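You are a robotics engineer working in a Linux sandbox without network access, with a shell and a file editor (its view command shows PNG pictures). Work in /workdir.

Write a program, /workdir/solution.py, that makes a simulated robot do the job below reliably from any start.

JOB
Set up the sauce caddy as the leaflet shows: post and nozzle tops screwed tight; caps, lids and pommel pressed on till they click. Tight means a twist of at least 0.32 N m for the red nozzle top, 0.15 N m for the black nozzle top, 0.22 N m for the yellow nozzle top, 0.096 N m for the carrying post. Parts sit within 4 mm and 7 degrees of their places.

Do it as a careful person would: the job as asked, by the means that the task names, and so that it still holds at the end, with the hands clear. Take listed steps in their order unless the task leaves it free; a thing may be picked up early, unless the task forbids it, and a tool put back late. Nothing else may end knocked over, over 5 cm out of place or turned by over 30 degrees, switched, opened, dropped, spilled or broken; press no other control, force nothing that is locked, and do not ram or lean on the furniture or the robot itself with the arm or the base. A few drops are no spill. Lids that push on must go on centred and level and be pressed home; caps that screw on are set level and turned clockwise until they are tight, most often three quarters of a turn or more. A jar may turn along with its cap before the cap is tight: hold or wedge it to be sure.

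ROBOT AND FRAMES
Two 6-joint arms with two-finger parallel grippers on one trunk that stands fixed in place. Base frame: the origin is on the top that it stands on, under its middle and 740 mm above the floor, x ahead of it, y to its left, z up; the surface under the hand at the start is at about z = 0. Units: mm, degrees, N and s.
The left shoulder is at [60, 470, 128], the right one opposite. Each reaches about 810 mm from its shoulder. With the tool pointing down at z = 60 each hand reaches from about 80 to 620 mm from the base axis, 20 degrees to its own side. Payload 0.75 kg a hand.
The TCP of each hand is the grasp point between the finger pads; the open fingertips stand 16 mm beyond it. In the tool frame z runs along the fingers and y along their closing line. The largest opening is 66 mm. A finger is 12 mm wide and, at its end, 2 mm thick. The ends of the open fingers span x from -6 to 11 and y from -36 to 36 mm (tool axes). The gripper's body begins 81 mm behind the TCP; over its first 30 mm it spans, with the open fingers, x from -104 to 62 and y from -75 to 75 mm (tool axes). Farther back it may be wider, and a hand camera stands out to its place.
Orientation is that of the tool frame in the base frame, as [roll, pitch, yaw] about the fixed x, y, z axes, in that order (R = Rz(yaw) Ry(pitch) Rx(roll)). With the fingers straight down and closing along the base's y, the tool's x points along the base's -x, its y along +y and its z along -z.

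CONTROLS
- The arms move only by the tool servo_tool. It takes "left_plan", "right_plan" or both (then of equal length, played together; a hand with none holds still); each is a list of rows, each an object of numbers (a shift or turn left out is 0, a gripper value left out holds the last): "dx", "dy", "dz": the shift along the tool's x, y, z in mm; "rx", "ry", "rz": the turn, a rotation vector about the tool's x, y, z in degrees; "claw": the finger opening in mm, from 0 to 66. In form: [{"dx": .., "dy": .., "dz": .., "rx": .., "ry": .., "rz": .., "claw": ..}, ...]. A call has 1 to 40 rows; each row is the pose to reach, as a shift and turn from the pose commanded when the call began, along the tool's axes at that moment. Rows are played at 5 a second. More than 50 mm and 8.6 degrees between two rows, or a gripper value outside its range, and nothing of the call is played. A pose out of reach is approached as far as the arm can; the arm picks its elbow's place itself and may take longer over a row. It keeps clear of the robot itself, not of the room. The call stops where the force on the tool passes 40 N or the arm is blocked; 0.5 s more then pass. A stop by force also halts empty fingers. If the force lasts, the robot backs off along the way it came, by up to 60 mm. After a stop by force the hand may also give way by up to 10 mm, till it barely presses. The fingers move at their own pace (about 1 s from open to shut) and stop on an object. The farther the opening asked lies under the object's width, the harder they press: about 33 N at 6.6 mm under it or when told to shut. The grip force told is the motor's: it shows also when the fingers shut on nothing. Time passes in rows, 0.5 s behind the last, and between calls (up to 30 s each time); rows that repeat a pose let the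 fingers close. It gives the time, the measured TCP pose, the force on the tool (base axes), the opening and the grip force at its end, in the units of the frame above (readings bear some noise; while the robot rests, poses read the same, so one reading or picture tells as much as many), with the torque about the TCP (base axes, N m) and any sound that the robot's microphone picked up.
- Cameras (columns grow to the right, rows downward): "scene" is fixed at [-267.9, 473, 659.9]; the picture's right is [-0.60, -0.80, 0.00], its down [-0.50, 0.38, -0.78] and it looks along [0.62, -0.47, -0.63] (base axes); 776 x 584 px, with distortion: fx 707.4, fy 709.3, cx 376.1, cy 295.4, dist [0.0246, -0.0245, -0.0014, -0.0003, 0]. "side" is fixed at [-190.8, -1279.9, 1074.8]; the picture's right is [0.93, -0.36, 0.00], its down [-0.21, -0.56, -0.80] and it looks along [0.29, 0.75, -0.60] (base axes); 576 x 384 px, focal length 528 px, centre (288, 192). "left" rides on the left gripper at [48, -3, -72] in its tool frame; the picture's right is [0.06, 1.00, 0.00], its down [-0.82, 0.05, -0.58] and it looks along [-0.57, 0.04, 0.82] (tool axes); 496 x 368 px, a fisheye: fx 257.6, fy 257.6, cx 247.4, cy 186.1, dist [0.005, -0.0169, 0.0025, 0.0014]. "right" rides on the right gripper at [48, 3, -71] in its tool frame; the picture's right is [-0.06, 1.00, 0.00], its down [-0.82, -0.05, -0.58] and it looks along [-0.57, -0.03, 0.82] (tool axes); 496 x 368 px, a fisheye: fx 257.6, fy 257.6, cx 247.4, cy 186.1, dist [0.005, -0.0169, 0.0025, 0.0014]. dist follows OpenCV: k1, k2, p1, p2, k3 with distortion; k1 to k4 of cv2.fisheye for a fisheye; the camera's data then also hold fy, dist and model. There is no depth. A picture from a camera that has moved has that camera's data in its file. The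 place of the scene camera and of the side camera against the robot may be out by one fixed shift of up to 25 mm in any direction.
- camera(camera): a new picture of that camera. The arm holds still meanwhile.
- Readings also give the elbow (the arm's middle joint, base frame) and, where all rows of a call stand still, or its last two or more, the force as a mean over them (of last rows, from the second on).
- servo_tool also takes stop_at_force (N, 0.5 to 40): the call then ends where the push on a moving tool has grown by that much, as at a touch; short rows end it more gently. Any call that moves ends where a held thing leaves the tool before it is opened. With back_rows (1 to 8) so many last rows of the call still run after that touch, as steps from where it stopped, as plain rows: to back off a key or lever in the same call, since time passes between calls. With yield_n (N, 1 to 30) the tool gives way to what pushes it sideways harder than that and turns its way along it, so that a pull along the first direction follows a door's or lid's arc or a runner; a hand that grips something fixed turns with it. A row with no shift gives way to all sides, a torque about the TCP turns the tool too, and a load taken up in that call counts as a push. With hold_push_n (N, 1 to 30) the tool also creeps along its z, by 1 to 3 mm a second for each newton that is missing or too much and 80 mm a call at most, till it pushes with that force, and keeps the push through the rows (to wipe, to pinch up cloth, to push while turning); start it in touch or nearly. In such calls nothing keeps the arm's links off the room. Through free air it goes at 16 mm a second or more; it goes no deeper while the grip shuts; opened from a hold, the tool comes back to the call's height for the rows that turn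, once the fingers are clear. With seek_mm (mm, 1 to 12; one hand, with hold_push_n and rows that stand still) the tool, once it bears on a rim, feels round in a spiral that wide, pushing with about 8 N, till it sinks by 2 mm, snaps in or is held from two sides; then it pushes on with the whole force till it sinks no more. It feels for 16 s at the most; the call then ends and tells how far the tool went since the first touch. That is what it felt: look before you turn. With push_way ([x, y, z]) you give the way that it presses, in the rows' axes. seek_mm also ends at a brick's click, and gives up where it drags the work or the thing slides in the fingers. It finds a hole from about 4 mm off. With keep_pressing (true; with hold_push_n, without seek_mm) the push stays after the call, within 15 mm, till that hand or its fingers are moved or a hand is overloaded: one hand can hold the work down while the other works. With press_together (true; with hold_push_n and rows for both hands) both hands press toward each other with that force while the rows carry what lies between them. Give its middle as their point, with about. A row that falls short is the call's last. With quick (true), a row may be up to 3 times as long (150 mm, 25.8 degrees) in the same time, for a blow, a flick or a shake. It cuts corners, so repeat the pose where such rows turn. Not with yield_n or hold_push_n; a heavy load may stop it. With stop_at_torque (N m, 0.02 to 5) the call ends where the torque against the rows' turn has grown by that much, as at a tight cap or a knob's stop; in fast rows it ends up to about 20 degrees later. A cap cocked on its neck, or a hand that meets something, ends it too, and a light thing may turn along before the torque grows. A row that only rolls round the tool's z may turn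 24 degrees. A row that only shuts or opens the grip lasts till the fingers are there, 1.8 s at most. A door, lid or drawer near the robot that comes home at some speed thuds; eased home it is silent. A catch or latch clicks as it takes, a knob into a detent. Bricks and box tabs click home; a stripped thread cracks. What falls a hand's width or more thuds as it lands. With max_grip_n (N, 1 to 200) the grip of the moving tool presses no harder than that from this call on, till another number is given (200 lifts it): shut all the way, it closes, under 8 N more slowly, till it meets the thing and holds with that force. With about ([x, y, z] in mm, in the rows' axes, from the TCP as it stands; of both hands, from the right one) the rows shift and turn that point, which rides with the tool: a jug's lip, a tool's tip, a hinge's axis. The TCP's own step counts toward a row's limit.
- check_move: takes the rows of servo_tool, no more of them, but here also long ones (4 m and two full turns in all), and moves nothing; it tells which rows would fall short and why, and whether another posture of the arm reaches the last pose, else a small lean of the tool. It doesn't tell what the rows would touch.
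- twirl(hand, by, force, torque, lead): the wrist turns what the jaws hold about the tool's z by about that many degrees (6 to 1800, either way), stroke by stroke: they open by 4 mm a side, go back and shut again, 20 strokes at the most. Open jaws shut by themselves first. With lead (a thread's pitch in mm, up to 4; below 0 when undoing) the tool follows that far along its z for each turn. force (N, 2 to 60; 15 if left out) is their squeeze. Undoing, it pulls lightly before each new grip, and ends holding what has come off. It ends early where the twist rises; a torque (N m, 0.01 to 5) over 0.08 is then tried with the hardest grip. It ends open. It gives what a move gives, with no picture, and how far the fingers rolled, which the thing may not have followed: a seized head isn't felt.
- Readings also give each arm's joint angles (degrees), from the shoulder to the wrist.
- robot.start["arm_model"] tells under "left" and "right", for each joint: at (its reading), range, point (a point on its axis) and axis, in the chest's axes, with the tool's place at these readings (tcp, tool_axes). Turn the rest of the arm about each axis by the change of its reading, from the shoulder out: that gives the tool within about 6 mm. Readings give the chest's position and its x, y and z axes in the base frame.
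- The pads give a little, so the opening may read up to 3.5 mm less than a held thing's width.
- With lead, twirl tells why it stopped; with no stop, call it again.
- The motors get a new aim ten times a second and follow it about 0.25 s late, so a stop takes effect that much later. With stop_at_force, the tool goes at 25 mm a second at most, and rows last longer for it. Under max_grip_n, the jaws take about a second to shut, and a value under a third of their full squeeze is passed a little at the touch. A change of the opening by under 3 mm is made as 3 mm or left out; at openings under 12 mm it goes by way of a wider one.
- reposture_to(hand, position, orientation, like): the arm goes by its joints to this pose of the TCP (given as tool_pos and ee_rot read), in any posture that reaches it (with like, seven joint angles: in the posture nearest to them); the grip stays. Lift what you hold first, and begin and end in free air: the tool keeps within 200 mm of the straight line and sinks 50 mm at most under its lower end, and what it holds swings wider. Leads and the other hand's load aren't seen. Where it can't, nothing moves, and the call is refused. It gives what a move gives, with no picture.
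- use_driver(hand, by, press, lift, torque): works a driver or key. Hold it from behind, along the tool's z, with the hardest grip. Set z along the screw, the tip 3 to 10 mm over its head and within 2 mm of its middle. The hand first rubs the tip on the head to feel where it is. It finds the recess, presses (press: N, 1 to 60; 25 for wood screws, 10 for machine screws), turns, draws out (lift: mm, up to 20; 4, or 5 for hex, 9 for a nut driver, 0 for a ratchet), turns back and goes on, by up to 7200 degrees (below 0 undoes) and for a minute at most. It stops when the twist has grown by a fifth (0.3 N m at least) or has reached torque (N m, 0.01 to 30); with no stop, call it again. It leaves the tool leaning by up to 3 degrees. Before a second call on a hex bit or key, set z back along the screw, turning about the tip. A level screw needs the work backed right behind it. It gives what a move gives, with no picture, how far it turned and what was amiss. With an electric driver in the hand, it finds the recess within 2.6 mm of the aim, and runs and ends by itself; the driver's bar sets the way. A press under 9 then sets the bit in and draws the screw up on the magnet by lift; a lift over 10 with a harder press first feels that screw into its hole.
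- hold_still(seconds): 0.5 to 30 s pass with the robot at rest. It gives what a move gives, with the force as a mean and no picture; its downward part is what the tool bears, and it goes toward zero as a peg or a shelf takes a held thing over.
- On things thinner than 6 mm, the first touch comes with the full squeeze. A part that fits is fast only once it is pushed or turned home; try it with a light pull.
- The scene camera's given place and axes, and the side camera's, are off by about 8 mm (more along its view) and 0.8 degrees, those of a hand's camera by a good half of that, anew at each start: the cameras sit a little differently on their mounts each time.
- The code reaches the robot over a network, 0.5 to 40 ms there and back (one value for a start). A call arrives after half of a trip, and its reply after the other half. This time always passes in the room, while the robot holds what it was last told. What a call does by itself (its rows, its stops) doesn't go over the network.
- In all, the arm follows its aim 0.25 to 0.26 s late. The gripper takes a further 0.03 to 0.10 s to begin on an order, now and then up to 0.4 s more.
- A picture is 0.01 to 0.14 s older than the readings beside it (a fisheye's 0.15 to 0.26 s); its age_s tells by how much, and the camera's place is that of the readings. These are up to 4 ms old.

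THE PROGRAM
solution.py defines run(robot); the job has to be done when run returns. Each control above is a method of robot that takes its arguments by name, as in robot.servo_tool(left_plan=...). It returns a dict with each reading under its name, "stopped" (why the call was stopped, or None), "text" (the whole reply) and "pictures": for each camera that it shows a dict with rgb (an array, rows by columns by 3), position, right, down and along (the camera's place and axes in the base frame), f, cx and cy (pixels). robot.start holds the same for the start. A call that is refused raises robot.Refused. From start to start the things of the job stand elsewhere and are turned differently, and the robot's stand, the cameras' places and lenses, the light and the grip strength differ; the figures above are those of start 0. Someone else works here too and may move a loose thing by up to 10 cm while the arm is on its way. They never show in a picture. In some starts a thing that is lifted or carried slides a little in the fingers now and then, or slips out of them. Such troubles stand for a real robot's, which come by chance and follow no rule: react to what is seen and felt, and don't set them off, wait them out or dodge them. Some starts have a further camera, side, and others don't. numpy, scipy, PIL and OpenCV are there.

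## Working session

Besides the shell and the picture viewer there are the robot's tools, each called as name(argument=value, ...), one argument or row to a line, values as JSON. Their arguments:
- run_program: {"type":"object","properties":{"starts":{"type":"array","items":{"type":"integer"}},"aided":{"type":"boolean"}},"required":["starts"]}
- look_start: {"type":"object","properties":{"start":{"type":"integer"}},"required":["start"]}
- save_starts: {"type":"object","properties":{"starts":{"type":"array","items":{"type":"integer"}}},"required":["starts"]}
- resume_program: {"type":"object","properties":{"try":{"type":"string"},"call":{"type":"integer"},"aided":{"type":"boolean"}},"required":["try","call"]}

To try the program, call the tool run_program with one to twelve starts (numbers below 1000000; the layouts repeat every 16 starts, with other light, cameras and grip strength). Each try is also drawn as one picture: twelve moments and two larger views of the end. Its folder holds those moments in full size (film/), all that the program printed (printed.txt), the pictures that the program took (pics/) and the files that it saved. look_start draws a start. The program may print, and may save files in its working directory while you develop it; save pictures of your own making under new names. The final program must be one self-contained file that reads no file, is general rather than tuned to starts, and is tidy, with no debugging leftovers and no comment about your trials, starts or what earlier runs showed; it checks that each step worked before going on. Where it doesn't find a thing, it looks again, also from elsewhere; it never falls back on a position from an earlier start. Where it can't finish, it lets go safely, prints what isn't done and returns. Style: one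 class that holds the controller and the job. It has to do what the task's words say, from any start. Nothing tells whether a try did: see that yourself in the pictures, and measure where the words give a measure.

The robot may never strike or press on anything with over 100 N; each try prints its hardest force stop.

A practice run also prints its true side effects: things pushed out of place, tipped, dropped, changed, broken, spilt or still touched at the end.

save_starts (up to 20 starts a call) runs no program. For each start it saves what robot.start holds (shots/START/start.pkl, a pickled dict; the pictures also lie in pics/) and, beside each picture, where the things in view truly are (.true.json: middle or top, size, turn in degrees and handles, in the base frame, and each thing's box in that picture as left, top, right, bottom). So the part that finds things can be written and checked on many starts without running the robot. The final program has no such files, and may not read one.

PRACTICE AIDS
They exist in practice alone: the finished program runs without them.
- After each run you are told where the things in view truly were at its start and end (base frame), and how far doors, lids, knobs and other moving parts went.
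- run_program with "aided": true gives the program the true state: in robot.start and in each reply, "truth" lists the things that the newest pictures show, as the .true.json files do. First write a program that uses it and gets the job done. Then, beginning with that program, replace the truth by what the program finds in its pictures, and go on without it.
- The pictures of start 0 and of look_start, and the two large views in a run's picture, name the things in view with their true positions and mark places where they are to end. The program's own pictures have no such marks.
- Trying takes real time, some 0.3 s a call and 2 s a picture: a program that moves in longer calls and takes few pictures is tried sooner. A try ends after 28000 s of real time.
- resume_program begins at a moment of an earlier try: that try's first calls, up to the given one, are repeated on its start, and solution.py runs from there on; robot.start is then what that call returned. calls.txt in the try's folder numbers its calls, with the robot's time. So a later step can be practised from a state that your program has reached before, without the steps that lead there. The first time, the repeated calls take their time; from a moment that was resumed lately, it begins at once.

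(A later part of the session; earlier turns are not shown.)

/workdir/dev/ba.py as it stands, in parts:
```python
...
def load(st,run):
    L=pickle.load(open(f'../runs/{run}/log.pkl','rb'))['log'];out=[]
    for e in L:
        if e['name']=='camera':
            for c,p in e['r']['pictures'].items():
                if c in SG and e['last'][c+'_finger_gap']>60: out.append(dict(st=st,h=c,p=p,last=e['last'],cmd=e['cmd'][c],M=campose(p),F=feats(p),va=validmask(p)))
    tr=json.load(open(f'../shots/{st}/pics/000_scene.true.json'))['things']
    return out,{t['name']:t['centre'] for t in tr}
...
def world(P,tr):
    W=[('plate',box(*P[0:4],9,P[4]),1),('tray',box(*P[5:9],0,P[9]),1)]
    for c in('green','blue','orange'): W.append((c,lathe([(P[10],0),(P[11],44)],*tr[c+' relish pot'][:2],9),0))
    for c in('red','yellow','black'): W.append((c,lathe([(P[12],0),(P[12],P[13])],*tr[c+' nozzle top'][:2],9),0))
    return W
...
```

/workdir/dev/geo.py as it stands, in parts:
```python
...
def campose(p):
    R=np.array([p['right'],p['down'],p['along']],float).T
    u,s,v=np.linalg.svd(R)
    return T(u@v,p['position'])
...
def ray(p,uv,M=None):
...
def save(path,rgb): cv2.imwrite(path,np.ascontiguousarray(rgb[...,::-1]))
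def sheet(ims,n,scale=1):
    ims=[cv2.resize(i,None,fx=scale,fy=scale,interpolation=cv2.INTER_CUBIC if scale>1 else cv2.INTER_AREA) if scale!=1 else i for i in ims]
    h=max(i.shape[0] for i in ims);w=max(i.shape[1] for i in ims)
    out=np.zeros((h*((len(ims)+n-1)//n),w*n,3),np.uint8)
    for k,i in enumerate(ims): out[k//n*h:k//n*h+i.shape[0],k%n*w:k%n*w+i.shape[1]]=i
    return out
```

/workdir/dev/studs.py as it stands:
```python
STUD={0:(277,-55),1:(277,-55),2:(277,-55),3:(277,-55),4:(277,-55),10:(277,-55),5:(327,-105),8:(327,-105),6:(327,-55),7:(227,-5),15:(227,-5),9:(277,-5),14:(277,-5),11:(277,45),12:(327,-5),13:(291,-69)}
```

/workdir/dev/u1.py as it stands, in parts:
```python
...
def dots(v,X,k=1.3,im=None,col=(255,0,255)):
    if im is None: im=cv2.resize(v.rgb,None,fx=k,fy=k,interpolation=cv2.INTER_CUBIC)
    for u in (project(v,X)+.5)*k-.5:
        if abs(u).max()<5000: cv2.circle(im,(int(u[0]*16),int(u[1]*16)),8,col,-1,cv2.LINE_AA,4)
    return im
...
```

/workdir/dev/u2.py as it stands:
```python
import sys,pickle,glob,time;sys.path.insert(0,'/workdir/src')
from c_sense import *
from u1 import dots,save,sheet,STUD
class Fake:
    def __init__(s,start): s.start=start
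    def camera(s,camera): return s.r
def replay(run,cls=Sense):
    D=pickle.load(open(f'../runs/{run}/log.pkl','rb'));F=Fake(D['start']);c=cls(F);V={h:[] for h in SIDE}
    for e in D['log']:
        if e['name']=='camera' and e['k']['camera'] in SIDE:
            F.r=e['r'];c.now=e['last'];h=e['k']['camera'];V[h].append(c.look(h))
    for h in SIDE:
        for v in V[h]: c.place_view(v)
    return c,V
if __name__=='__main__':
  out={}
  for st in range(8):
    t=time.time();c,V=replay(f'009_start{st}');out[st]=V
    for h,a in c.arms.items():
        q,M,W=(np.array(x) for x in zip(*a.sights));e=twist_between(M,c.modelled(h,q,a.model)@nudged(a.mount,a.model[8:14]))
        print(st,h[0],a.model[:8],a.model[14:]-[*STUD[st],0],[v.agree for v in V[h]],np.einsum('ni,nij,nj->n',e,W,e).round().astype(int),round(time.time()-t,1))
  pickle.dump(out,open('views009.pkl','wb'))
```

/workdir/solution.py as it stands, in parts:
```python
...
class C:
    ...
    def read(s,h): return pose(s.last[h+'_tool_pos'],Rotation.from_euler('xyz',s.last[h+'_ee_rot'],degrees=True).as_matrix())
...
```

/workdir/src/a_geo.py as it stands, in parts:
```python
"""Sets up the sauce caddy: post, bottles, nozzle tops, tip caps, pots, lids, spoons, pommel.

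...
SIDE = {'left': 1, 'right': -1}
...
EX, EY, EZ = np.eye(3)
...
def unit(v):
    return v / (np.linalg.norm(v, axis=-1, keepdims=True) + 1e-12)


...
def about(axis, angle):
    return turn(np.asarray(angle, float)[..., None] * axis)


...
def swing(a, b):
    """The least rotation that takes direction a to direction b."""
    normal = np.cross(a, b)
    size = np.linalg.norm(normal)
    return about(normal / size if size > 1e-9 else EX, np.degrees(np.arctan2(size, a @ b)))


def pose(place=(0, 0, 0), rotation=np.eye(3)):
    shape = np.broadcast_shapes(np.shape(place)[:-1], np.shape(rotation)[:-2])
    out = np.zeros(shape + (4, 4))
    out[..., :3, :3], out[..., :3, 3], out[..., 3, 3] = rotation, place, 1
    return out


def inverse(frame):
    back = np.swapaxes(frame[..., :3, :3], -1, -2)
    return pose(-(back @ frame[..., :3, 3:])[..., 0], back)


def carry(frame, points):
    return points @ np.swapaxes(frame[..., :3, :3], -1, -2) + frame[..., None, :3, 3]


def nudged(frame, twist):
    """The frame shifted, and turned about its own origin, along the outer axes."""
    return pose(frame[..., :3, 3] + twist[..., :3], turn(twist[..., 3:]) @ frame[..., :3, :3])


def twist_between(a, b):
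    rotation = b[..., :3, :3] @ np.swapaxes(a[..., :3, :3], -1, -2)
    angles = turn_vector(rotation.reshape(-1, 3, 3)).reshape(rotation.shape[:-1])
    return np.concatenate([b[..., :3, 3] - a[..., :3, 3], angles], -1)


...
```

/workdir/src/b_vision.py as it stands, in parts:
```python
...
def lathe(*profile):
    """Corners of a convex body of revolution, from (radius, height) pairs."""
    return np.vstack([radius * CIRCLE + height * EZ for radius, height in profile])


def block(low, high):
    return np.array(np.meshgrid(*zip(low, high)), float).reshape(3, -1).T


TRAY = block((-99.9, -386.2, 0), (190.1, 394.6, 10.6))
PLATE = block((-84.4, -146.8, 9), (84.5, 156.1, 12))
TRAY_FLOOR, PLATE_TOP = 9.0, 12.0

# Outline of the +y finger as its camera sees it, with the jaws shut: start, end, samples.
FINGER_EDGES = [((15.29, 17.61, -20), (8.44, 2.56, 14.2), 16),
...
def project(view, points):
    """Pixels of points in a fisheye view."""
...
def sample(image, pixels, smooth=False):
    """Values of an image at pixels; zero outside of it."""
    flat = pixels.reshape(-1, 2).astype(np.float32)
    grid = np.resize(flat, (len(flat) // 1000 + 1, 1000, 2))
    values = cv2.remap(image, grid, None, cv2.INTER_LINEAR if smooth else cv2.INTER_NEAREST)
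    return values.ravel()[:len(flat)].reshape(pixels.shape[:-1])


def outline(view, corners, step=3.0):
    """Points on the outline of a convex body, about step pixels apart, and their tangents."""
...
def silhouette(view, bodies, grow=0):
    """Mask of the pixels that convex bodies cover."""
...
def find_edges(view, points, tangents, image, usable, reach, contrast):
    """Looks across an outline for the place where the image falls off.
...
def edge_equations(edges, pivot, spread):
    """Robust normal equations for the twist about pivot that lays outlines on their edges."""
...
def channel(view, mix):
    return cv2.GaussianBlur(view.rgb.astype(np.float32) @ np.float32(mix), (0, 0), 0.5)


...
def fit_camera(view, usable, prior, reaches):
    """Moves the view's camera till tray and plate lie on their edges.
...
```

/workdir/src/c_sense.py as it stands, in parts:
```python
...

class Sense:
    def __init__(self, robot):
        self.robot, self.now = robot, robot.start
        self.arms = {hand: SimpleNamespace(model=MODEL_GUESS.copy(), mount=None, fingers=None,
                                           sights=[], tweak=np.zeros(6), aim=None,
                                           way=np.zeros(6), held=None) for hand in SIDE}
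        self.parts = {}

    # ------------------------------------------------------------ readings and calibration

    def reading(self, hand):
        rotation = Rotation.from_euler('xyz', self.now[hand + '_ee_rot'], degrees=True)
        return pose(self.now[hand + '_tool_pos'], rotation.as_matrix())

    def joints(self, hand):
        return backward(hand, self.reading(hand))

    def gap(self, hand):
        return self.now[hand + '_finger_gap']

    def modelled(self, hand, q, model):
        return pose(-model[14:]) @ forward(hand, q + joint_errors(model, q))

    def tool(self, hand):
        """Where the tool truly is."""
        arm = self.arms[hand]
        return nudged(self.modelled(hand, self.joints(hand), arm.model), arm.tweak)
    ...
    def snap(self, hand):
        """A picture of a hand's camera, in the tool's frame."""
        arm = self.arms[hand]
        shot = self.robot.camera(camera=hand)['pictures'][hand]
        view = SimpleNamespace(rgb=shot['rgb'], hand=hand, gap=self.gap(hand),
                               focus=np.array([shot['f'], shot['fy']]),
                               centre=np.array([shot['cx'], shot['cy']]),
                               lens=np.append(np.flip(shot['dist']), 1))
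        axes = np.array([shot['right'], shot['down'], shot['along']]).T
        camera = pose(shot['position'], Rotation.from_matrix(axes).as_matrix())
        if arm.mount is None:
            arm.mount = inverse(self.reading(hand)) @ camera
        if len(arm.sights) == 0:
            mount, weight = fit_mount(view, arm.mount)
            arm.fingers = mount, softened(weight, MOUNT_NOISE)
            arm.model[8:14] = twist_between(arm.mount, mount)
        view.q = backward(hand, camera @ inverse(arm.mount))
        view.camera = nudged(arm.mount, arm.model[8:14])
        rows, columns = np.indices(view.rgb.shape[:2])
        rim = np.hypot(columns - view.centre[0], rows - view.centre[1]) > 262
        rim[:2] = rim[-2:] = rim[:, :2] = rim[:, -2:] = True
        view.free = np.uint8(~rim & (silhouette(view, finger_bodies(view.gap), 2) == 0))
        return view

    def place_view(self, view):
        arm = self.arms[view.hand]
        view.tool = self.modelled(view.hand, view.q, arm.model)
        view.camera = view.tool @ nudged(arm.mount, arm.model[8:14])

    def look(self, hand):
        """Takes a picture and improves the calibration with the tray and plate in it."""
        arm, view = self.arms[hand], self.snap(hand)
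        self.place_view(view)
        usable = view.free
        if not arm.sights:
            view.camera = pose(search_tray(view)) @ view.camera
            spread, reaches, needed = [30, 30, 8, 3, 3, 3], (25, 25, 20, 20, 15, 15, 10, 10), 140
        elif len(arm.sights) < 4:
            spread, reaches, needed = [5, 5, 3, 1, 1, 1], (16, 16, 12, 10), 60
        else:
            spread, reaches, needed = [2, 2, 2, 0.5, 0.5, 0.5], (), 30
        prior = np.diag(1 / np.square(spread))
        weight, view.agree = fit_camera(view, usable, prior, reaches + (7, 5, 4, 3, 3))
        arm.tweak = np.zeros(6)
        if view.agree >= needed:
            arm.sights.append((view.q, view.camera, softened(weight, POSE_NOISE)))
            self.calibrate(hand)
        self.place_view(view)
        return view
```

```bash
cd /workdir/dev; cat > u3.py <<'E'
from u2 import *
import json
VV=pickle.load(open('views009.pkl','rb'))
def truth(st):
    al={}
    for f in glob.glob(f'../shots/{st}/pics/*.true.json'):
        for t in json.load(open(f))['things']: al[t['name']]=t
    return al
SH={'bottle':[lathe((24,0),(24,86),(16,98)),lathe((16,98),(16,114))],'top':[lathe((20,0),(20,15))],'cap':[lathe((5,2),(5,12))],'pot':[lathe((24,0),(24.7,44))],'lid':[lathe((28.5,0),(28.5,12))],'pommel':[lathe((13,14),(19,19),(19,26),(10,32))]}
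if __name__=='__main__':
  px={}
  for st,V in VV.items():
    tr=truth(st);O=[]
    for n,t in tr.items():
        k=n.split()[-1]
        if k in SH: O.append((n.split()[0],[b+[t['centre'][0]-STUD[st][0],t['centre'][1]-STUD[st][1],t['foot_top_z'][0]] for b in SH[k]]))
    O.append(('brown',[b+[150,-125,9] for b in SH['pommel']]))
    for h in V:
        for i,v in enumerate(V[h]):
            if i==2: continue
            ms=[silhouette(v,b) for c,b in O];tot=np.sum(ms,0);tray=silhouette(v,[TRAY]);pl=silhouette(v,[PLATE],4)
            er=lambda m,k=5:cv2.erode(np.uint8(m),np.ones((k,k),np.uint8))>0
            I=cv2.GaussianBlur(v.rgb,(0,0),.7).astype(float);tm=er((tray>0)&(pl==0)&(tot==0)&(v.free>0),9);ref=np.median(I[tm],0)
            if i==0: print(st,h[0],ref,end='; ')
            I=I/ref*[210,198,160]
            for (c,b),m in zip(O,ms): px.setdefault(c,[]).append(I[er((m>0)&(tot==1)&(v.free>0))][::3])
            px.setdefault('tray',[]).append(I[tm][::40]);px.setdefault('plate',[]).append(I[er((pl>0)&(v.free>0),15)][::20])
            px.setdefault('table',[]).append(I[er((silhouette(v,[block((-300,-500,-1),(190,600,0))])>0)&(tray==0)&(tot==0)&(v.free>0),9)][::40])
  print()
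  im=np.full((900,1800,3),255,np.uint8);cols=dict(red=(255,0,0),yellow=(220,200,0),black=(0,0,0),green=(0,160,0),blue=(0,0,255),orange=(255,120,0),brown=(120,60,60),tray=(255,0,255),plate=(0,200,255),table=(150,150,150))
  for c in ['table','plate','tray']+list(cols)[:7]:
    P=np.vstack(px[c]);hsv=cv2.cvtColor(np.float32(P[None]/255),cv2.COLOR_RGB2HSV)[0];hsv[:,0]=(hsv[:,0]+60)%360-60
    print(c,len(P),*[np.percentile(hsv[:,k]*m,[2,10,50,90,98]).round().astype(int) for k,m in enumerate((1,100,255))])
    for H,S,Vv in hsv[::max(1,len(hsv)//4000)]:
        cv2.circle(im,(int((H+30)*3.3),int(890-S*880)),1,cols[c],-1);cv2.circle(im,(900+int(Vv*800),int(890-S*880)),1,cols[c],-1)
  save('../tmp/a.png',im[::1,::1])
E
rm -f ../tmp/a.png; python3 u3.py
```

```text
0 l [225. 202. 162.]; 0 r [215. 195. 161.]; 1 l [199. 179. 143.]; 1 r [160. 152. 123.]; 2 l [204. 192. 167.]; 2 r [188. 183. 165.]; 3 l [184. 173. 139.]; 3 r [168. 156. 125.]; 4 l [203. 193. 161.]; 4 r [205. 194. 166.]; 5 l [230. 208. 166.]; 5 r [174. 168. 138.]; 6 l [255. 255. 227.]; 6 r [184. 174. 144.]; 7 l [201. 189. 157.]; 7 r [172. 166. 140.]; 
table 54787 [ 33  44  71  93 153] [ 2  4  6 11 20] [ 30  71 188 247 284]
plate 44921 [ 33  50  69  94 146] [ 2  3  5  8 18] [ 81 107 170 259 291]
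tray 36527 [30 44 46 50 56] [20 22 24 26 64] [136 171 210 234 250]
red 19106 [ 2  4  6 12 25] [39 57 73 87 95] [ 40  68 149 180 200]
yellow 22682 [35 38 42 44 45] [45 63 79 93 98] [ 39  69 159 210 233]
black 20980 [ 21  35  45  67 122] [ 3  6 18 29 38] [  4  19  49  82 121]
green 18091 [ 82 104 130 134 137] [28 34 50 72 80] [ 22  33  86 148 165]
blue 10842 [179 212 215 220 223] [ 6 20 47 81 86] [ 41  55  77 125 151]
orange 11673 [16 17 21 24 29] [48 62 76 93 96] [ 68  78 101 157 202]
brown 3938 [25 27 44 49 51] [22 23 27 54 60] [ 72  97 158 208 225]
```

View /workdir/tmp/a.png

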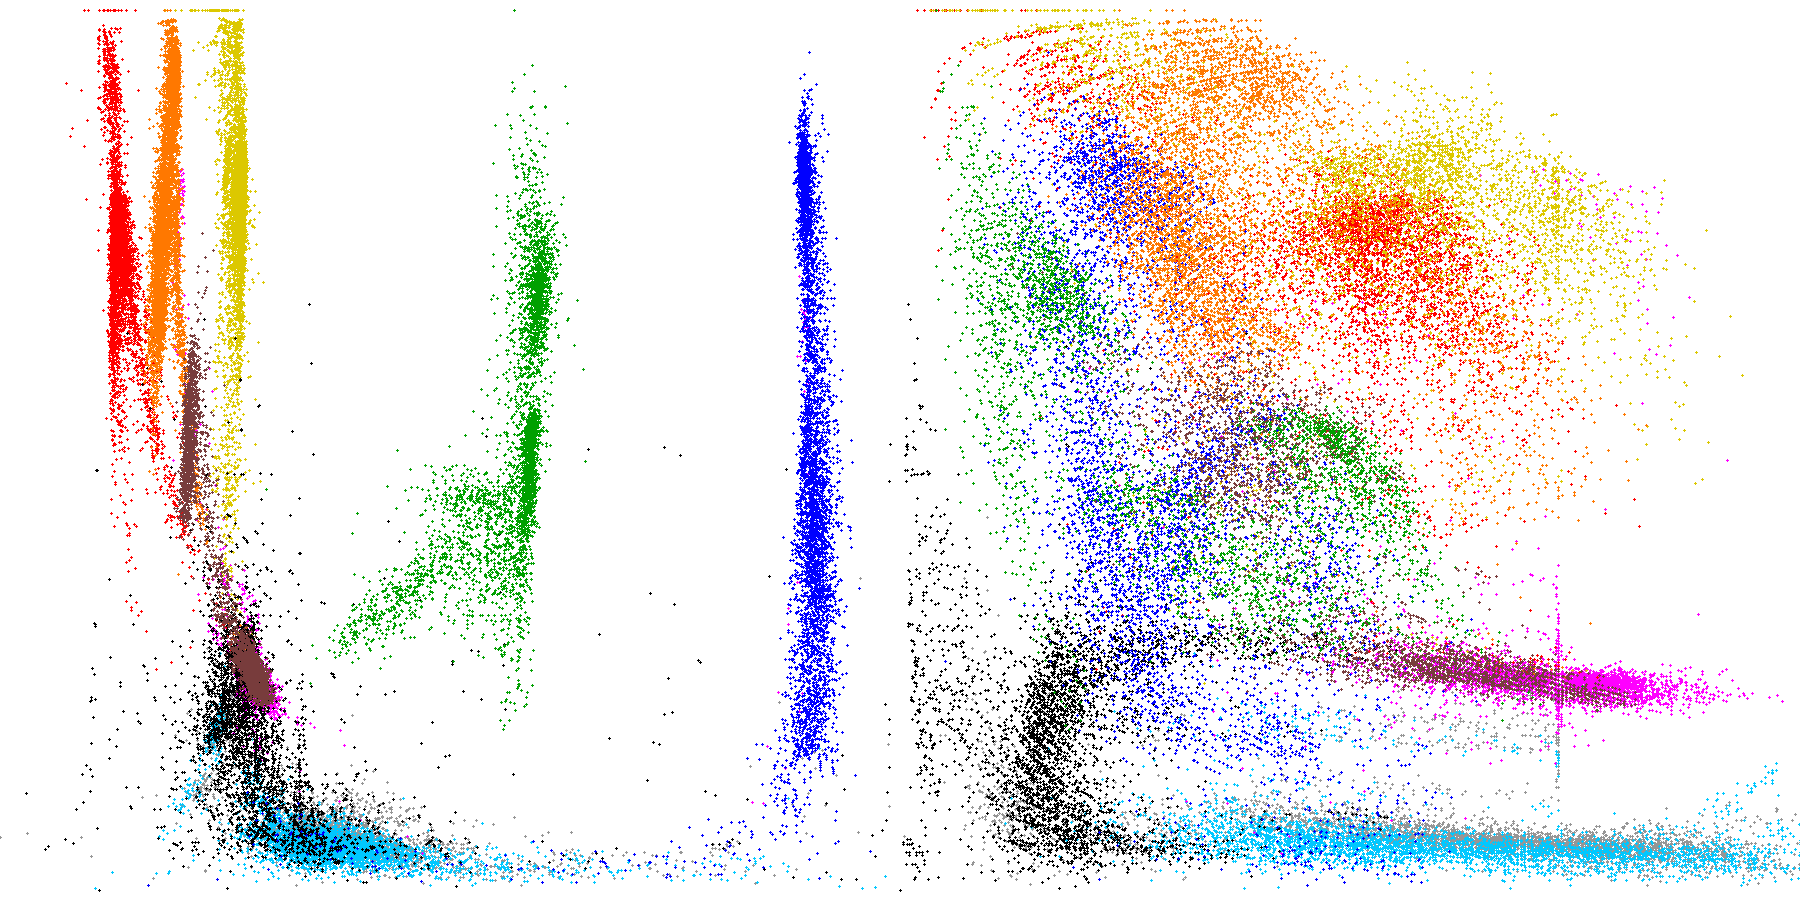

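```bash
cd /workdir/dev; rm -f ../tmp/a.png; python3 - <<'E'
from u3 import *
ims=[]
for st,V in VV.items():
  for i in (0,4):
    v=V['right'][i];C=v.camera[:3,3];t=np.array([140,-70,70.]);z=unit(t-C);x=unit(np.cross(z,EZ));y=np.cross(z,x)
    a,b=np.meshgrid(np.linspace(-.38,.38,300),np.linspace(-.38,.38,300));uv=project(v,C+100*(z+a[...,None]*x+b[...,None]*y)).astype(np.float32)
    im=cv2.remap(v.rgb,uv[...,0],uv[...,1],cv2.INTER_CUBIC)
    for X in ([150,-55,9],[150,-55,183],[150,-125,25]):
        d=X-C;cv2.circle(im,(int(150+150/.38*(d@x)/(d@z)),int(150+150/.38*(d@y)/(d@z))),2,(255,0,255),-1)
    ims.append(im)
save('../tmp/a.png',sheet(ims,6))
E
```

```text
(no output)
```

View /workdir/tmp/a.png

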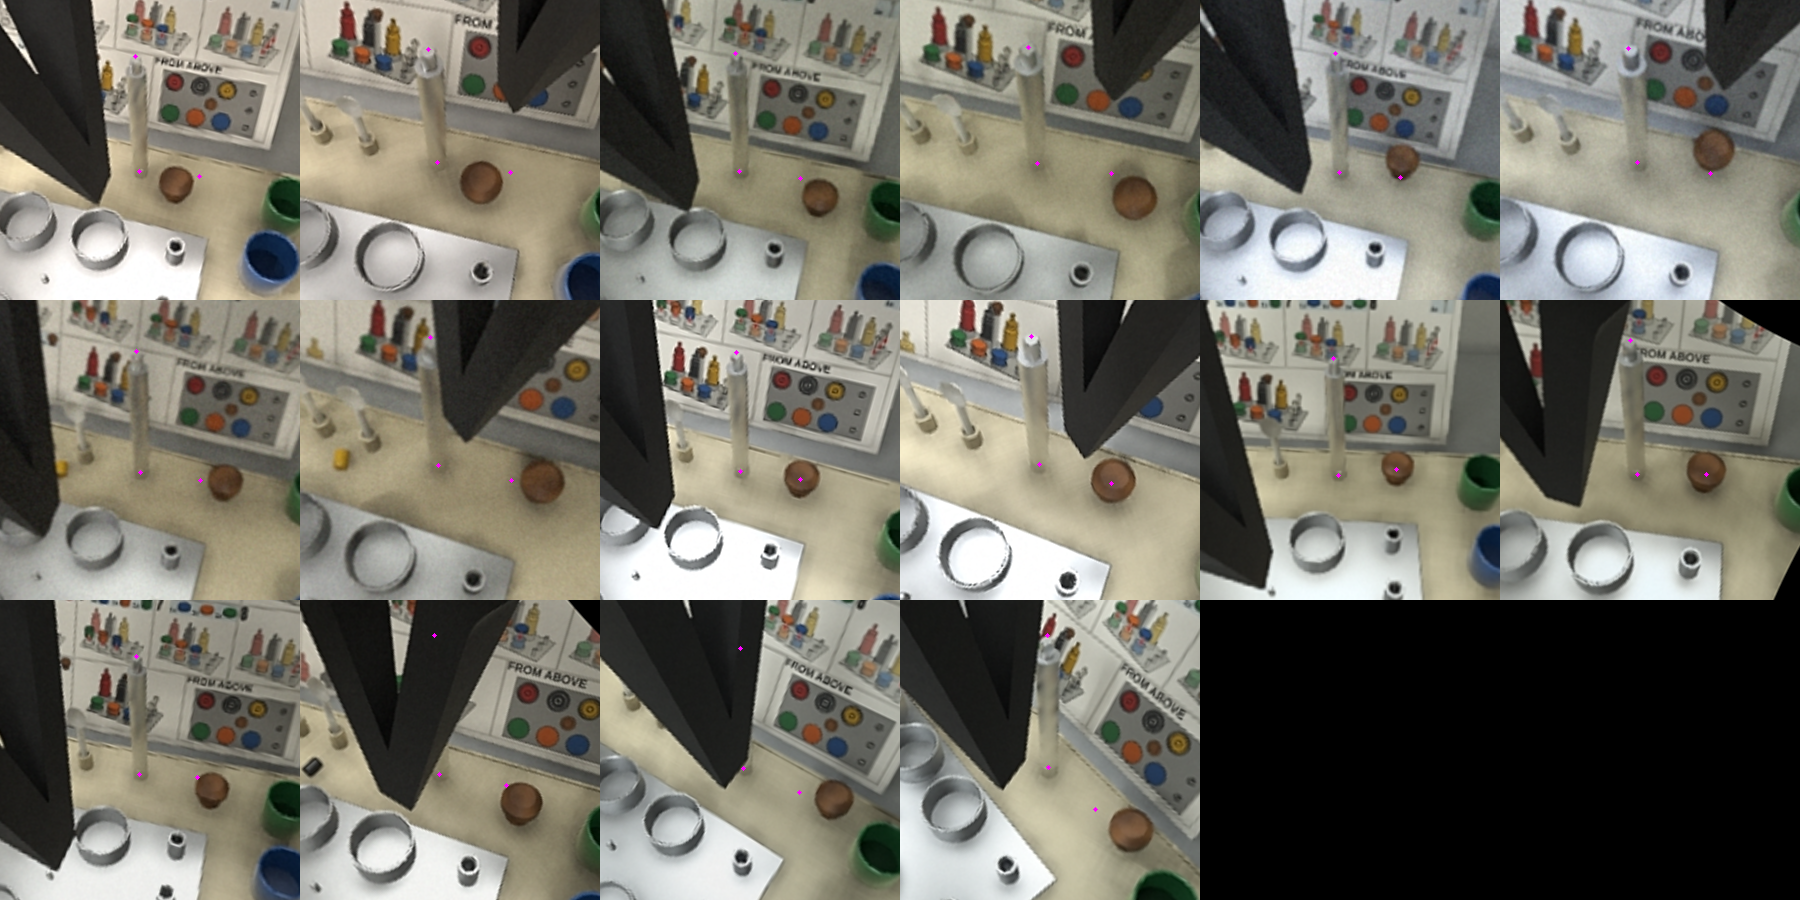

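```bash
cd /workdir/src; python3 - <<'E'
import re
s=open('b_vision.py').read()
s=s.replace('''# Outline of the +y finger''','''# Each kind of part: its convex pieces as (radius, height) profiles, and the height of its grip.
PROFILES = {
    'post': [[(9, 0), (9, 160)], [(4.7, 160), (4.7, 174)]],
    'bottle': [[(24, 0), (24, 86), (16, 98)], [(16, 98), (16, 114)]],
    'nozzle': [[(20, 0), (20, 15)], [(7.5, 15), (4.3, 28)], [(4, 28), (3, 44)]],
    'cap': [[(7, 0), (7, 16.5), (5.5, 18)]],
    'pot': [[(24, 0), (24.7, 44)]],
    'lid': [[(28.5, 0), (28.5, 12)]],
    'spoon': [[(4, 0), (4, 70)], [(4, 69), (9, 75), (11, 85), (9, 95), (3, 101)]],
    'pommel': [[(13, 0), (13, 14)], [(13, 14), (19, 19), (19, 26), (10, 32)]]}
BODIES = {kind: [lathe(*piece) for piece in pieces] for kind, pieces in PROFILES.items()}
BODIES['spoon'][1][:, 0] = BODIES['spoon'][1][:, 0] * 0.3
HEIGHT = {kind: pieces[-1][-1][1] for kind, pieces in PROFILES.items()}
RADIUS = {kind: max(r for piece in pieces for r, _ in piece) for kind, pieces in PROFILES.items()}

# Each colour: the mix of red, green and blue that shows its edges; hue, saturation, value.
COLOURS = {
    'red': ((1, -1.1, 0), (-20, 15), (0.38, 1), (25, 999)),
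    'orange': ((1, -1.1, 0), (13, 32), (0.45, 1), (40, 999)),
    'brown': ((1, -1.25, 0), (18, 36), (0.36, 0.75), (40, 175)),
    'yellow': ((0.39, 0.39, -1), (33, 54), (0.45, 1), (25, 999)),
    'green': ((-0.94, 1, 0), (72, 170), (0.22, 1), (15, 999)),
    'blue': ((-1, 0, 1), (195, 245), (0.12, 1), (20, 190)),
    'black': ((-1 / 6, -1 / 6, -1 / 6), (-60, 300), (0, 0.5), (0, 92)),
    'pale': ((-0.4, -0.4, 1), (-60, 300), (0, 0.15), (100, 999))}
TRAY_COLOUR = np.array([210.0, 198.0, 160.0])


def floor_at(points):
    """Height of the table, tray or plate under points."""
    height = np.zeros(np.shape(points)[:-1])
    for body, top in ((TRAY, TRAY_FLOOR), (PLATE, PLATE_TOP)):
        over = (points[..., :2] > body[0, :2]) & (points[..., :2] < body[-1, :2])
        height = np.where(over.all(-1), top, height)
    return height


def middle(part):
    return part.frame[:3, 3] + part.frame[:3, 2] * HEIGHT[part.kind] / 2


def bodies(part, frame=None):
    return [carry(part.frame if frame is None else frame, b) for b in BODIES[part.kind]]


def resting(kind, spots, axis):
    """Poses of a part that rests on the floor, its middle over spots and its axis as given."""
    rotation = swing(EZ, axis)
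    corners = (np.vstack(BODIES[kind]) - HEIGHT[kind] / 2 * EZ) @ rotation.T
    height = floor_at(spots) - corners[:, 2].min()
    return pose(spots * [1, 1, 0] + height[..., None] * EZ - HEIGHT[kind] / 2 * axis, rotation)


# Outline of the +y finger''')
s+='''

def colour_mask(view, colour):
    if colour not in view.masks:
        smooth = cv2.GaussianBlur(view.rgb, (0, 0), 0.7) * np.float32(view.gain)
        hsv = cv2.cvtColor(smooth, cv2.COLOR_RGB2HSV)
        hsv[..., 0] = (hsv[..., 0] + 60) % 360 - 60
        low, high = np.array(COLOURS[colour][1:]).T
        view.masks[colour] = np.uint8(((hsv >= low) & (hsv <= high)).all(-1))
    return view.masks[colour]


def agreement(part, frame, views, usables):
    """How well a part at this pose explains the patch of its colour: 1 at best."""
    hits, counts, size = np.zeros(2), np.zeros(2), 0
    for view, usable in zip(views, usables):
        shape, colour = silhouette(view, bodies(part, frame)), colour_mask(view, part.colour)
        inner = cv2.erode(shape, np.ones((3, 3), np.uint8))
        near, far = (cv2.dilate(shape, np.ones((k, k), np.uint8)) for k in (3, 9))
        for k, zone in enumerate((inner & usable, (far - near) & usable)):
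            hits[k] += np.count_nonzero(zone & colour)
            counts[k] += np.count_nonzero(zone)
        size += np.count_nonzero(inner)
    inside, around = hits / (counts + 5)
    return (inside - around) * min(1.0, 4 * counts[0] / (size + 1))


def fit_part(part, frame, views, usables, spread, axes=np.eye(3), reaches=(8, 6, 4, 3, 3),
             pivot=None):
    """The pose near frame that lays the part's outline on its edges, and how many agree.

    spread tells how far it may shift along and turn about the given axes.
    """
    both = np.kron(np.eye(2), axes)
    prior = both @ np.diag(1 / np.square(spread)) @ both.T
    images = [channel(view, COLOURS[part.colour][0] * view.gain) for view in views]
    offset = pose(EZ * HEIGHT[part.kind] / 2 if pivot is None else pivot)
    start = centre = frame @ offset
    for reach in reaches:
        pieces, edges = bodies(part, centre @ inverse(offset)), []
        for view, image, usable in zip(views, images, usables):
            for k, piece in enumerate(pieces):
                points, tangents = outline(view, piece, 2.5)
                outer = sample(silhouette(view, pieces[:k] + pieces[k + 1:]), project(view, points))
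                edges.append(find_edges(view, points[outer == 0], tangents[outer == 0], image,
                                        usable, reach, 9))
        weight, pull, agree = edge_equations(edges, centre[:3, 3], reach / 4)
        pull = pull + prior @ twist_between(centre, start)
        centre = nudged(centre, np.linalg.solve(weight + prior, pull))
    return centre @ inverse(offset), agree


def likely_poses(part, views, usables, spots, axes, count=4):
    """The resting poses, over spots, at which most of the part lies on its colour."""
    skin = np.vstack([lathe(*np.linspace(piece[0], piece[1], 4))[::7]
                      for piece in PROFILES[part.kind][:1 + (part.kind == 'pommel')]])
    skin = (skin - skin.mean(0)) * 0.88 + skin.mean(0)
    votes = [np.float32(usable) * (np.float32(colour_mask(view, part.colour)) * 2 - 1)
             for view, usable in zip(views, usables)]
    scores, frames = [], []
    for axis in axes:
        trials = resting(part.kind, spots, axis)
        cores = carry(trials, skin.mean(0)[None])[:, 0]
        trials = trials[sum(sample(vote, project(view, cores))
                            for view, vote in zip(views, votes)) > 0]
        points = carry(trials, skin)
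        scores.append(sum(sample(vote, project(view, points)).mean(-1)
                          for view, vote in zip(views, votes)))
        frames.append(trials)
    scores, frames, best = np.concatenate(scores), np.concatenate(frames), []
    centres = carry(frames, skin.mean(0)[None])[:, 0]
    while len(best) < count and len(scores) and scores.max() > 0:
        top = scores.argmax()
        best.append(frames[top])
        scores[np.linalg.norm(centres - centres[top], axis=1) < 1.5 * RADIUS[part.kind] + 5] = 0
    return best
'''
open('b_vision.py','w').write(s)
s=open('c_sense.py').read()
s=s.replace('''class Sense:''','''SAUCES = {'red': 120, 'black': 40, 'yellow': -40}
RELISHES = {'green': 120, 'orange': 40, 'blue': -40}
SPOONS = {'first': ((150, 115), (55, -118)), 'second': ((150, 65), (0, -118)),
          'third': ((150, 15), (-55, -118))}
POST_STAND = (150, -55)
# The caddy's own rings, sockets, holders and stud: x, y, radius, top.
FIXTURES = ([(50, y, 28.7, 42) for y in SAUCES.values()]
            + [(-50, y, 29.5, 28) for y in RELISHES.values()]
            + [(*holder, 9, 31) for holder, _ in SPOONS.values()]
            + [(*socket, 7.5, 42) for _, socket in SPOONS.values()] + [(0, 0, 3, 27)])
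LYING = about(EZ, np.arange(0, 360, 30.0))[..., 0]
ON_FLOOR = np.array([50, 50, 0.01, 0.01, 0.01, 0.01])


class Sense:''')
s=s.replace('''        self.parts = {}
''','''        self.parts = {}
        self.gains = {hand: np.ones(3) for hand in SIDE}
        for kind, colours in (('bottle', ('red', 'yellow', 'black')), ('pot', RELISHES),
                              ('lid', RELISHES), ('nozzle', SAUCES), ('pommel', ['brown']),
                              ('cap', SAUCES)):
            for colour in colours:
                self.add_part(f'{colour} {kind}', kind, colour)
        self.add_part('post', 'post', 'pale', pose([*POST_STAND, TRAY_FLOOR]))
        for name, (holder, _) in SPOONS.items():
            self.add_part(f'{name} spoon', 'spoon', 'pale', pose([*holder, TRAY_FLOOR]))

    def add_part(self, name, kind, colour, frame=None):
        self.parts[name] = SimpleNamespace(name=name, kind=kind, colour=colour, frame=frame,
                                           in_hand=None, done=False)

    def standing_about(self, *except_for):
        """The parts whose places are known and that no hand holds."""
        return [part for part in self.parts.values() if part.frame is not None
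                and part.in_hand is None and not any(part is other for other in except_for)]
''')
s=s.replace("gap=self.gap(hand),\n","gap=self.gap(hand), masks={},\n")
s=s.replace('''        self.place_view(view)
        return view
''','''        self.place_view(view)
        bare = silhouette(view, [TRAY]) & usable & (1 - silhouette(view, [PLATE], 4))
        if np.count_nonzero(bare) > 3000 and view.agree >= needed:
            tray = np.median(view.rgb[bare > 0], axis=0)
            gain = TRAY_COLOUR / tray
            if tray.max() > 245:
                gain = self.gains[hand] / self.gains[hand][2] * gain[2]
            self.gains[hand] = gain
        view.gain = self.gains[hand]
        return view

    # ------------------------------------------------------------ finding things

    def usable(self, view, part):
        """The pixels where no other known thing hides the part or could be taken for it."""
        eye, hiding = view.camera[:3, 3], []
        distance = np.inf if part.frame is None else np.linalg.norm(middle(part) - eye)
        for other in self.standing_about(part):
            alike = other.colour == part.colour or part.colour in ('black', 'brown')
            if alike or np.linalg.norm(middle(other) - eye) < distance and other.colour != 'pale':
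                hiding += bodies(other)
        if part.colour == 'black':
            origin = self.arms[view.hand].model[14:]
            hiding += [lathe((r, 0), (r, top)) + [x, y, 0] - origin for x, y, r, top in FEET]
            hiding += [lathe((6, 30), (6, 42)) + [*socket, 0] for _, socket in SPOONS.values()]
        return view.free & (1 - silhouette(view, hiding, 1))

    def search(self, part, views, spots, axes):
        """The best resting pose for a part in these views, and how well it agrees with them."""
        usables, best = [self.usable(view, part) for view in views], (0.0, None)
        for frame in likely_poses(part, views, usables, spots, axes):
            spread = ON_FLOOR + [0, 0, 0, 0, 0, 30 * (abs(frame[2, 2]) < 0.7)]
            frame = fit_part(part, frame, views, usables, spread, reaches=(5, 4, 3))[0]
            best = max(best, (agreement(part, frame, views, usables), frame), key=lambda b: b[0])
        return best
''')
s=s.replace("LYING =","# The feet of the arms and of the camera pole, in the base frame.\nFEET = [(60, 470, 102, 75), (60, -470, 102, 75), (0, 0, 52, 100)]\nLYING =")
open('c_sense.py','w').write(s)
E
cat > ../dev/u4.py <<'E'
from u2 import *
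from u3 import truth
NM={'bottle':'squeeze bottle','nozzle':'nozzle top','cap':'tip cap','pot':'relish pot','lid':'pot lid','pommel':'x'}
def overlay(c,v,k=1.3):
    return dots(v,np.vstack([outline(v,b,4)[0] for p in c.standing_about() for b in bodies(p)]+[outline(v,b,6)[0] for b in (TRAY,PLATE)]),k)
if __name__=='__main__':
  ims=[]
  for st in range(8):
    c,V=replay(f'009_start{st}');tr=truth(st);t=time.time();print(st,end=' ')
    for p in c.parts.values():
        if p.frame is not None: continue
        h='left' if p.colour in SAUCES else 'right';vs=[v for i,v in enumerate(V[h]) if i!=2 and v.agree>50]
        spots=np.mgrid[-380:290:4.,-560:620:4.,0:1].reshape(3,-1).T;spots=spots[spots[:,1]*SIDE[h]>-60]
        sc,f=c.search(p,vs,spots,[EZ] if p.kind!='cap' else [EZ,*LYING[:6]])
        if sc>.3: p.frame=f
        T=tr.get(p.colour+' '+NM[p.kind])
        print(p.colour[:2]+p.kind[0],f'{sc:.2f}','' if T is None or f is None else (middle(p)[:2]+STUD[st]-T['centre'][:2]).round().astype(int) if p.frame is not None else 'X',end=' ')
    print(round(time.time()-t,1))
    if st in(3,5,7): ims+=[overlay(c,V['left'][0]),overlay(c,V['right'][0])]
  save('../tmp/a.png',sheet(ims[::2]+ims[1::2],3))
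E
cd ../dev; rm -f ../tmp/a.png; python3 u4.py
```

```text
0 reb 0.84 [0 0] yeb 0.90 [0 1] blb 0.71 [13 -6] grp 0.96 [0 0] orp 0.97 [-1 -1] blp 0.92 [0 0] grl 1.00 [-1  1] orl 1.00  bll 0.99  ren 0.98 [ 1 -1] bln 0.95 [0 0] yen 0.99 [0 0] brp 0.99  rec 0.97 [0 0] blc 0.92 [ 0 -2] yec 0.95 [-1 -1] 1.9
1 reb 0.95 [2 0] yeb 0.95 [0 0] blb 0.81 [2 0] grp 0.98 [ 1 -2] orp 0.98 [ 0 -1] blp 0.93 [ 1 -1] grl 0.99 [-1  0] orl 1.00  bll 0.97  ren 0.96 [1 0] bln 0.93 [0 0] yen 1.00 [0 0] brp 0.99  rec 0.97 [ 1 -1] blc 0.49 [-531  309] yec 0.97 [ 0 -1] 1.8
2 reb 0.83 [1 1] yeb 0.93 [0 0] blb 0.72 [10  8] grp 0.98 [-1  0] orp 0.97 [-1 -1] blp 0.92 [0 0] grl 0.97 [-2  0] orl 1.00  bll 0.99  ren 0.98 [0 0] bln 0.87 [0 1] yen 0.99 [-1 -1] brp 0.97  rec 0.82 [-1  1] blc 0.92 [0 0] yec 0.95 [ 0 -2] 1.8
3 reb 0.83 [1 1] yeb 0.88 [-5  7] blb 0.96 [-1 -1] grp 0.99 [ 1 -1] orp 0.99 [0 0] blp 0.95 [ 0 -1] grl 0.99 [0 2] orl 1.00  bll 0.99  ren 0.96 [1 0] bln 0.91 [0 0] yen 0.98 [0 0] brp 0.99  rec 0.95 [0 0] blc 0.89 [-2  0] yec 0.98 [0 0] 1.8
4 reb 0.84 [7 5] yeb 0.91 [0 0] blb 0.77 [9 5] grp 0.98 [ 0 -1] orp 0.98 [ 0 -1] blp 0.93 [0 0] grl 1.00 [0 0] orl 1.00  bll 0.99  ren 0.96 [0 0] bln 0.90 [0 0] yen 1.00 [0 0] brp 0.99  rec 0.94 [0 1] blc 0.48 [-526  291] yec 0.96 [-1  0] 1.8
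5 reb 0.79 [  4 -10] yeb 0.91 [-1  1] blb 0.75 [10  1] grp 0.98 [0 0] orp 0.98 [ 0 -1] blp 0.93 [ 0 -1] grl 1.00 [-1  0] orl 0.99  bll 0.98  ren 0.95 [ 0 -1] bln 0.92 [-1  0] yen 1.00 [0 0] brp 1.00  rec 0.90 [0 1] blc 0.84 [-2 -1] yec 0.74 [ 1 -2] 1.7
6 reb 0.88 [3 0] yeb 0.93 [-1  1] blb 0.97 [0 0] grp 0.97 [ 0 -1] orp 0.98 [0 0] blp 0.92 [ 1 -1] grl 0.99 [0 0] orl 1.00  bll 0.99  ren 0.96 [ 0 -1] bln 0.89 [0 0] yen 0.99 [ 0 -1] brp 1.00  rec 0.92 [0 0] blc 0.70 [-70 -56] yec 0.88 [1 0] 1.7
7 reb 0.75 [4 8] yeb 0.89 [-1  0] blb 0.98 [1 1] grp 0.96 [0 0] orp 0.98 [ 0 -1] blp 0.94 [ 0 -1] grl 0.95 [3 0] orl 0.99  bll 0.98  ren 0.99 [ 1 -1] bln 0.37 [-264   10] yen 0.99 [1 0] brp 0.97  rec 0.97 [ 0 -1] blc 0.57 [-407  140] yec 0.94 [ 0 -1] 1.7
```

```bash
cd /workdir/dev; rm -f ../tmp/a.png; cat > u5.py <<'E'
import sys;sys.path.insert(0,'/workdir/src')
import geo,pickle,b_vision as B
from b_vision import *
from studs import STUD
np.set_printoptions(suppress=True,precision=1)
B.project=lambda v,X: geo.project(v.p,X,v.camera)
VS={}
for st in (0,1,2,3,7,11,14,15):
    p=pickle.load(open(f'../shots/{st}/start.pkl','rb'))['pictures']['scene']
    v=SimpleNamespace(p=p,rgb=p['rgb'],camera=pose([-STUD[st][0],-STUD[st][1],0])@geo.campose(p),focus=[p['f']]*2);c0=v.camera
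    w,n=fit_camera(v,np.ones(v.rgb.shape[:2],np.uint8),np.diag(1/np.array([15,15,15,.8,.8,.8])**2),(25,25,20,20,15,15,10,10,7,5,4,3,3));VS[st]=v;print(st,n,twist_between(c0,v.camera))
def tri(obs):
    A=np.zeros((3,3));b=np.zeros(3);R=[]
    for st,uv in obs.items():
        v=VS[st];d=geo.ray(v.p,uv,v.camera);o=v.camera[:3,3];Q=np.eye(3)-np.outer(d,d);A+=Q;b+=Q@o;R.append((Q,o))
    X=np.linalg.solve(A,b);return X.round(),[round(np.linalg.norm(Q@(X-o))) for Q,o in R]
print('shelf FL',tri({2:(490,208),3:(413,400),7:(498,58),11:(155,234),14:(531,131),15:(508,119)}))
print('shelf FR',tri({2:(489,418),7:(708,119)}))
print('leaf TL',tri({2:(598,127),3:(597,279),7:(410,87),11:(302,548),14:(506,55),15:(427,66),1:(55,305)}))
print('leaf TR',tri({7:(611,150),1:(79,71)}))
print('leaf BL',tri({3:(477,279),11:(358,452),1:(237,389)}))
E
python3 u5.py
```

```text
0 357 [  3.8 -16.9   7.1  -0.8  -0.8   0.1]
1 266 [ 2.6 10.7  9.3 -0.6  0.1 -0.3]
2 261 [ -0.1 -23.8  22.7  -0.8  -0.2   0.1]
3 245 [ 3.6  3.8 14.9  0.4 -1.   0.6]
7 242 [ -9.9 -14.    3.2  -0.3  -0.8  -0. ]
11 318 [-5.9 -3.7 11.2  0.6 -0.6 -0.3]
14 236 [ 9.1  9.5  8.3 -0.2 -0.1  0.9]
15 380 [-0.3 -6.   9.5 -0.2 -0.4 -0.4]
shelf FL (array([156., -94., 435.]), [13, 7, 6, 10, 18, 10])
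shelf FR (array([ 159., -416.,  431.]), [6, 6])
leaf TL (array([361., 212., 268.]), [9, 18, 13, 23, 25, 11, 15])
leaf TR (array([ 364., -202.,  263.]), [0, 0])
leaf BL (array([225., 192., -36.]), [12, 18, 10])
```

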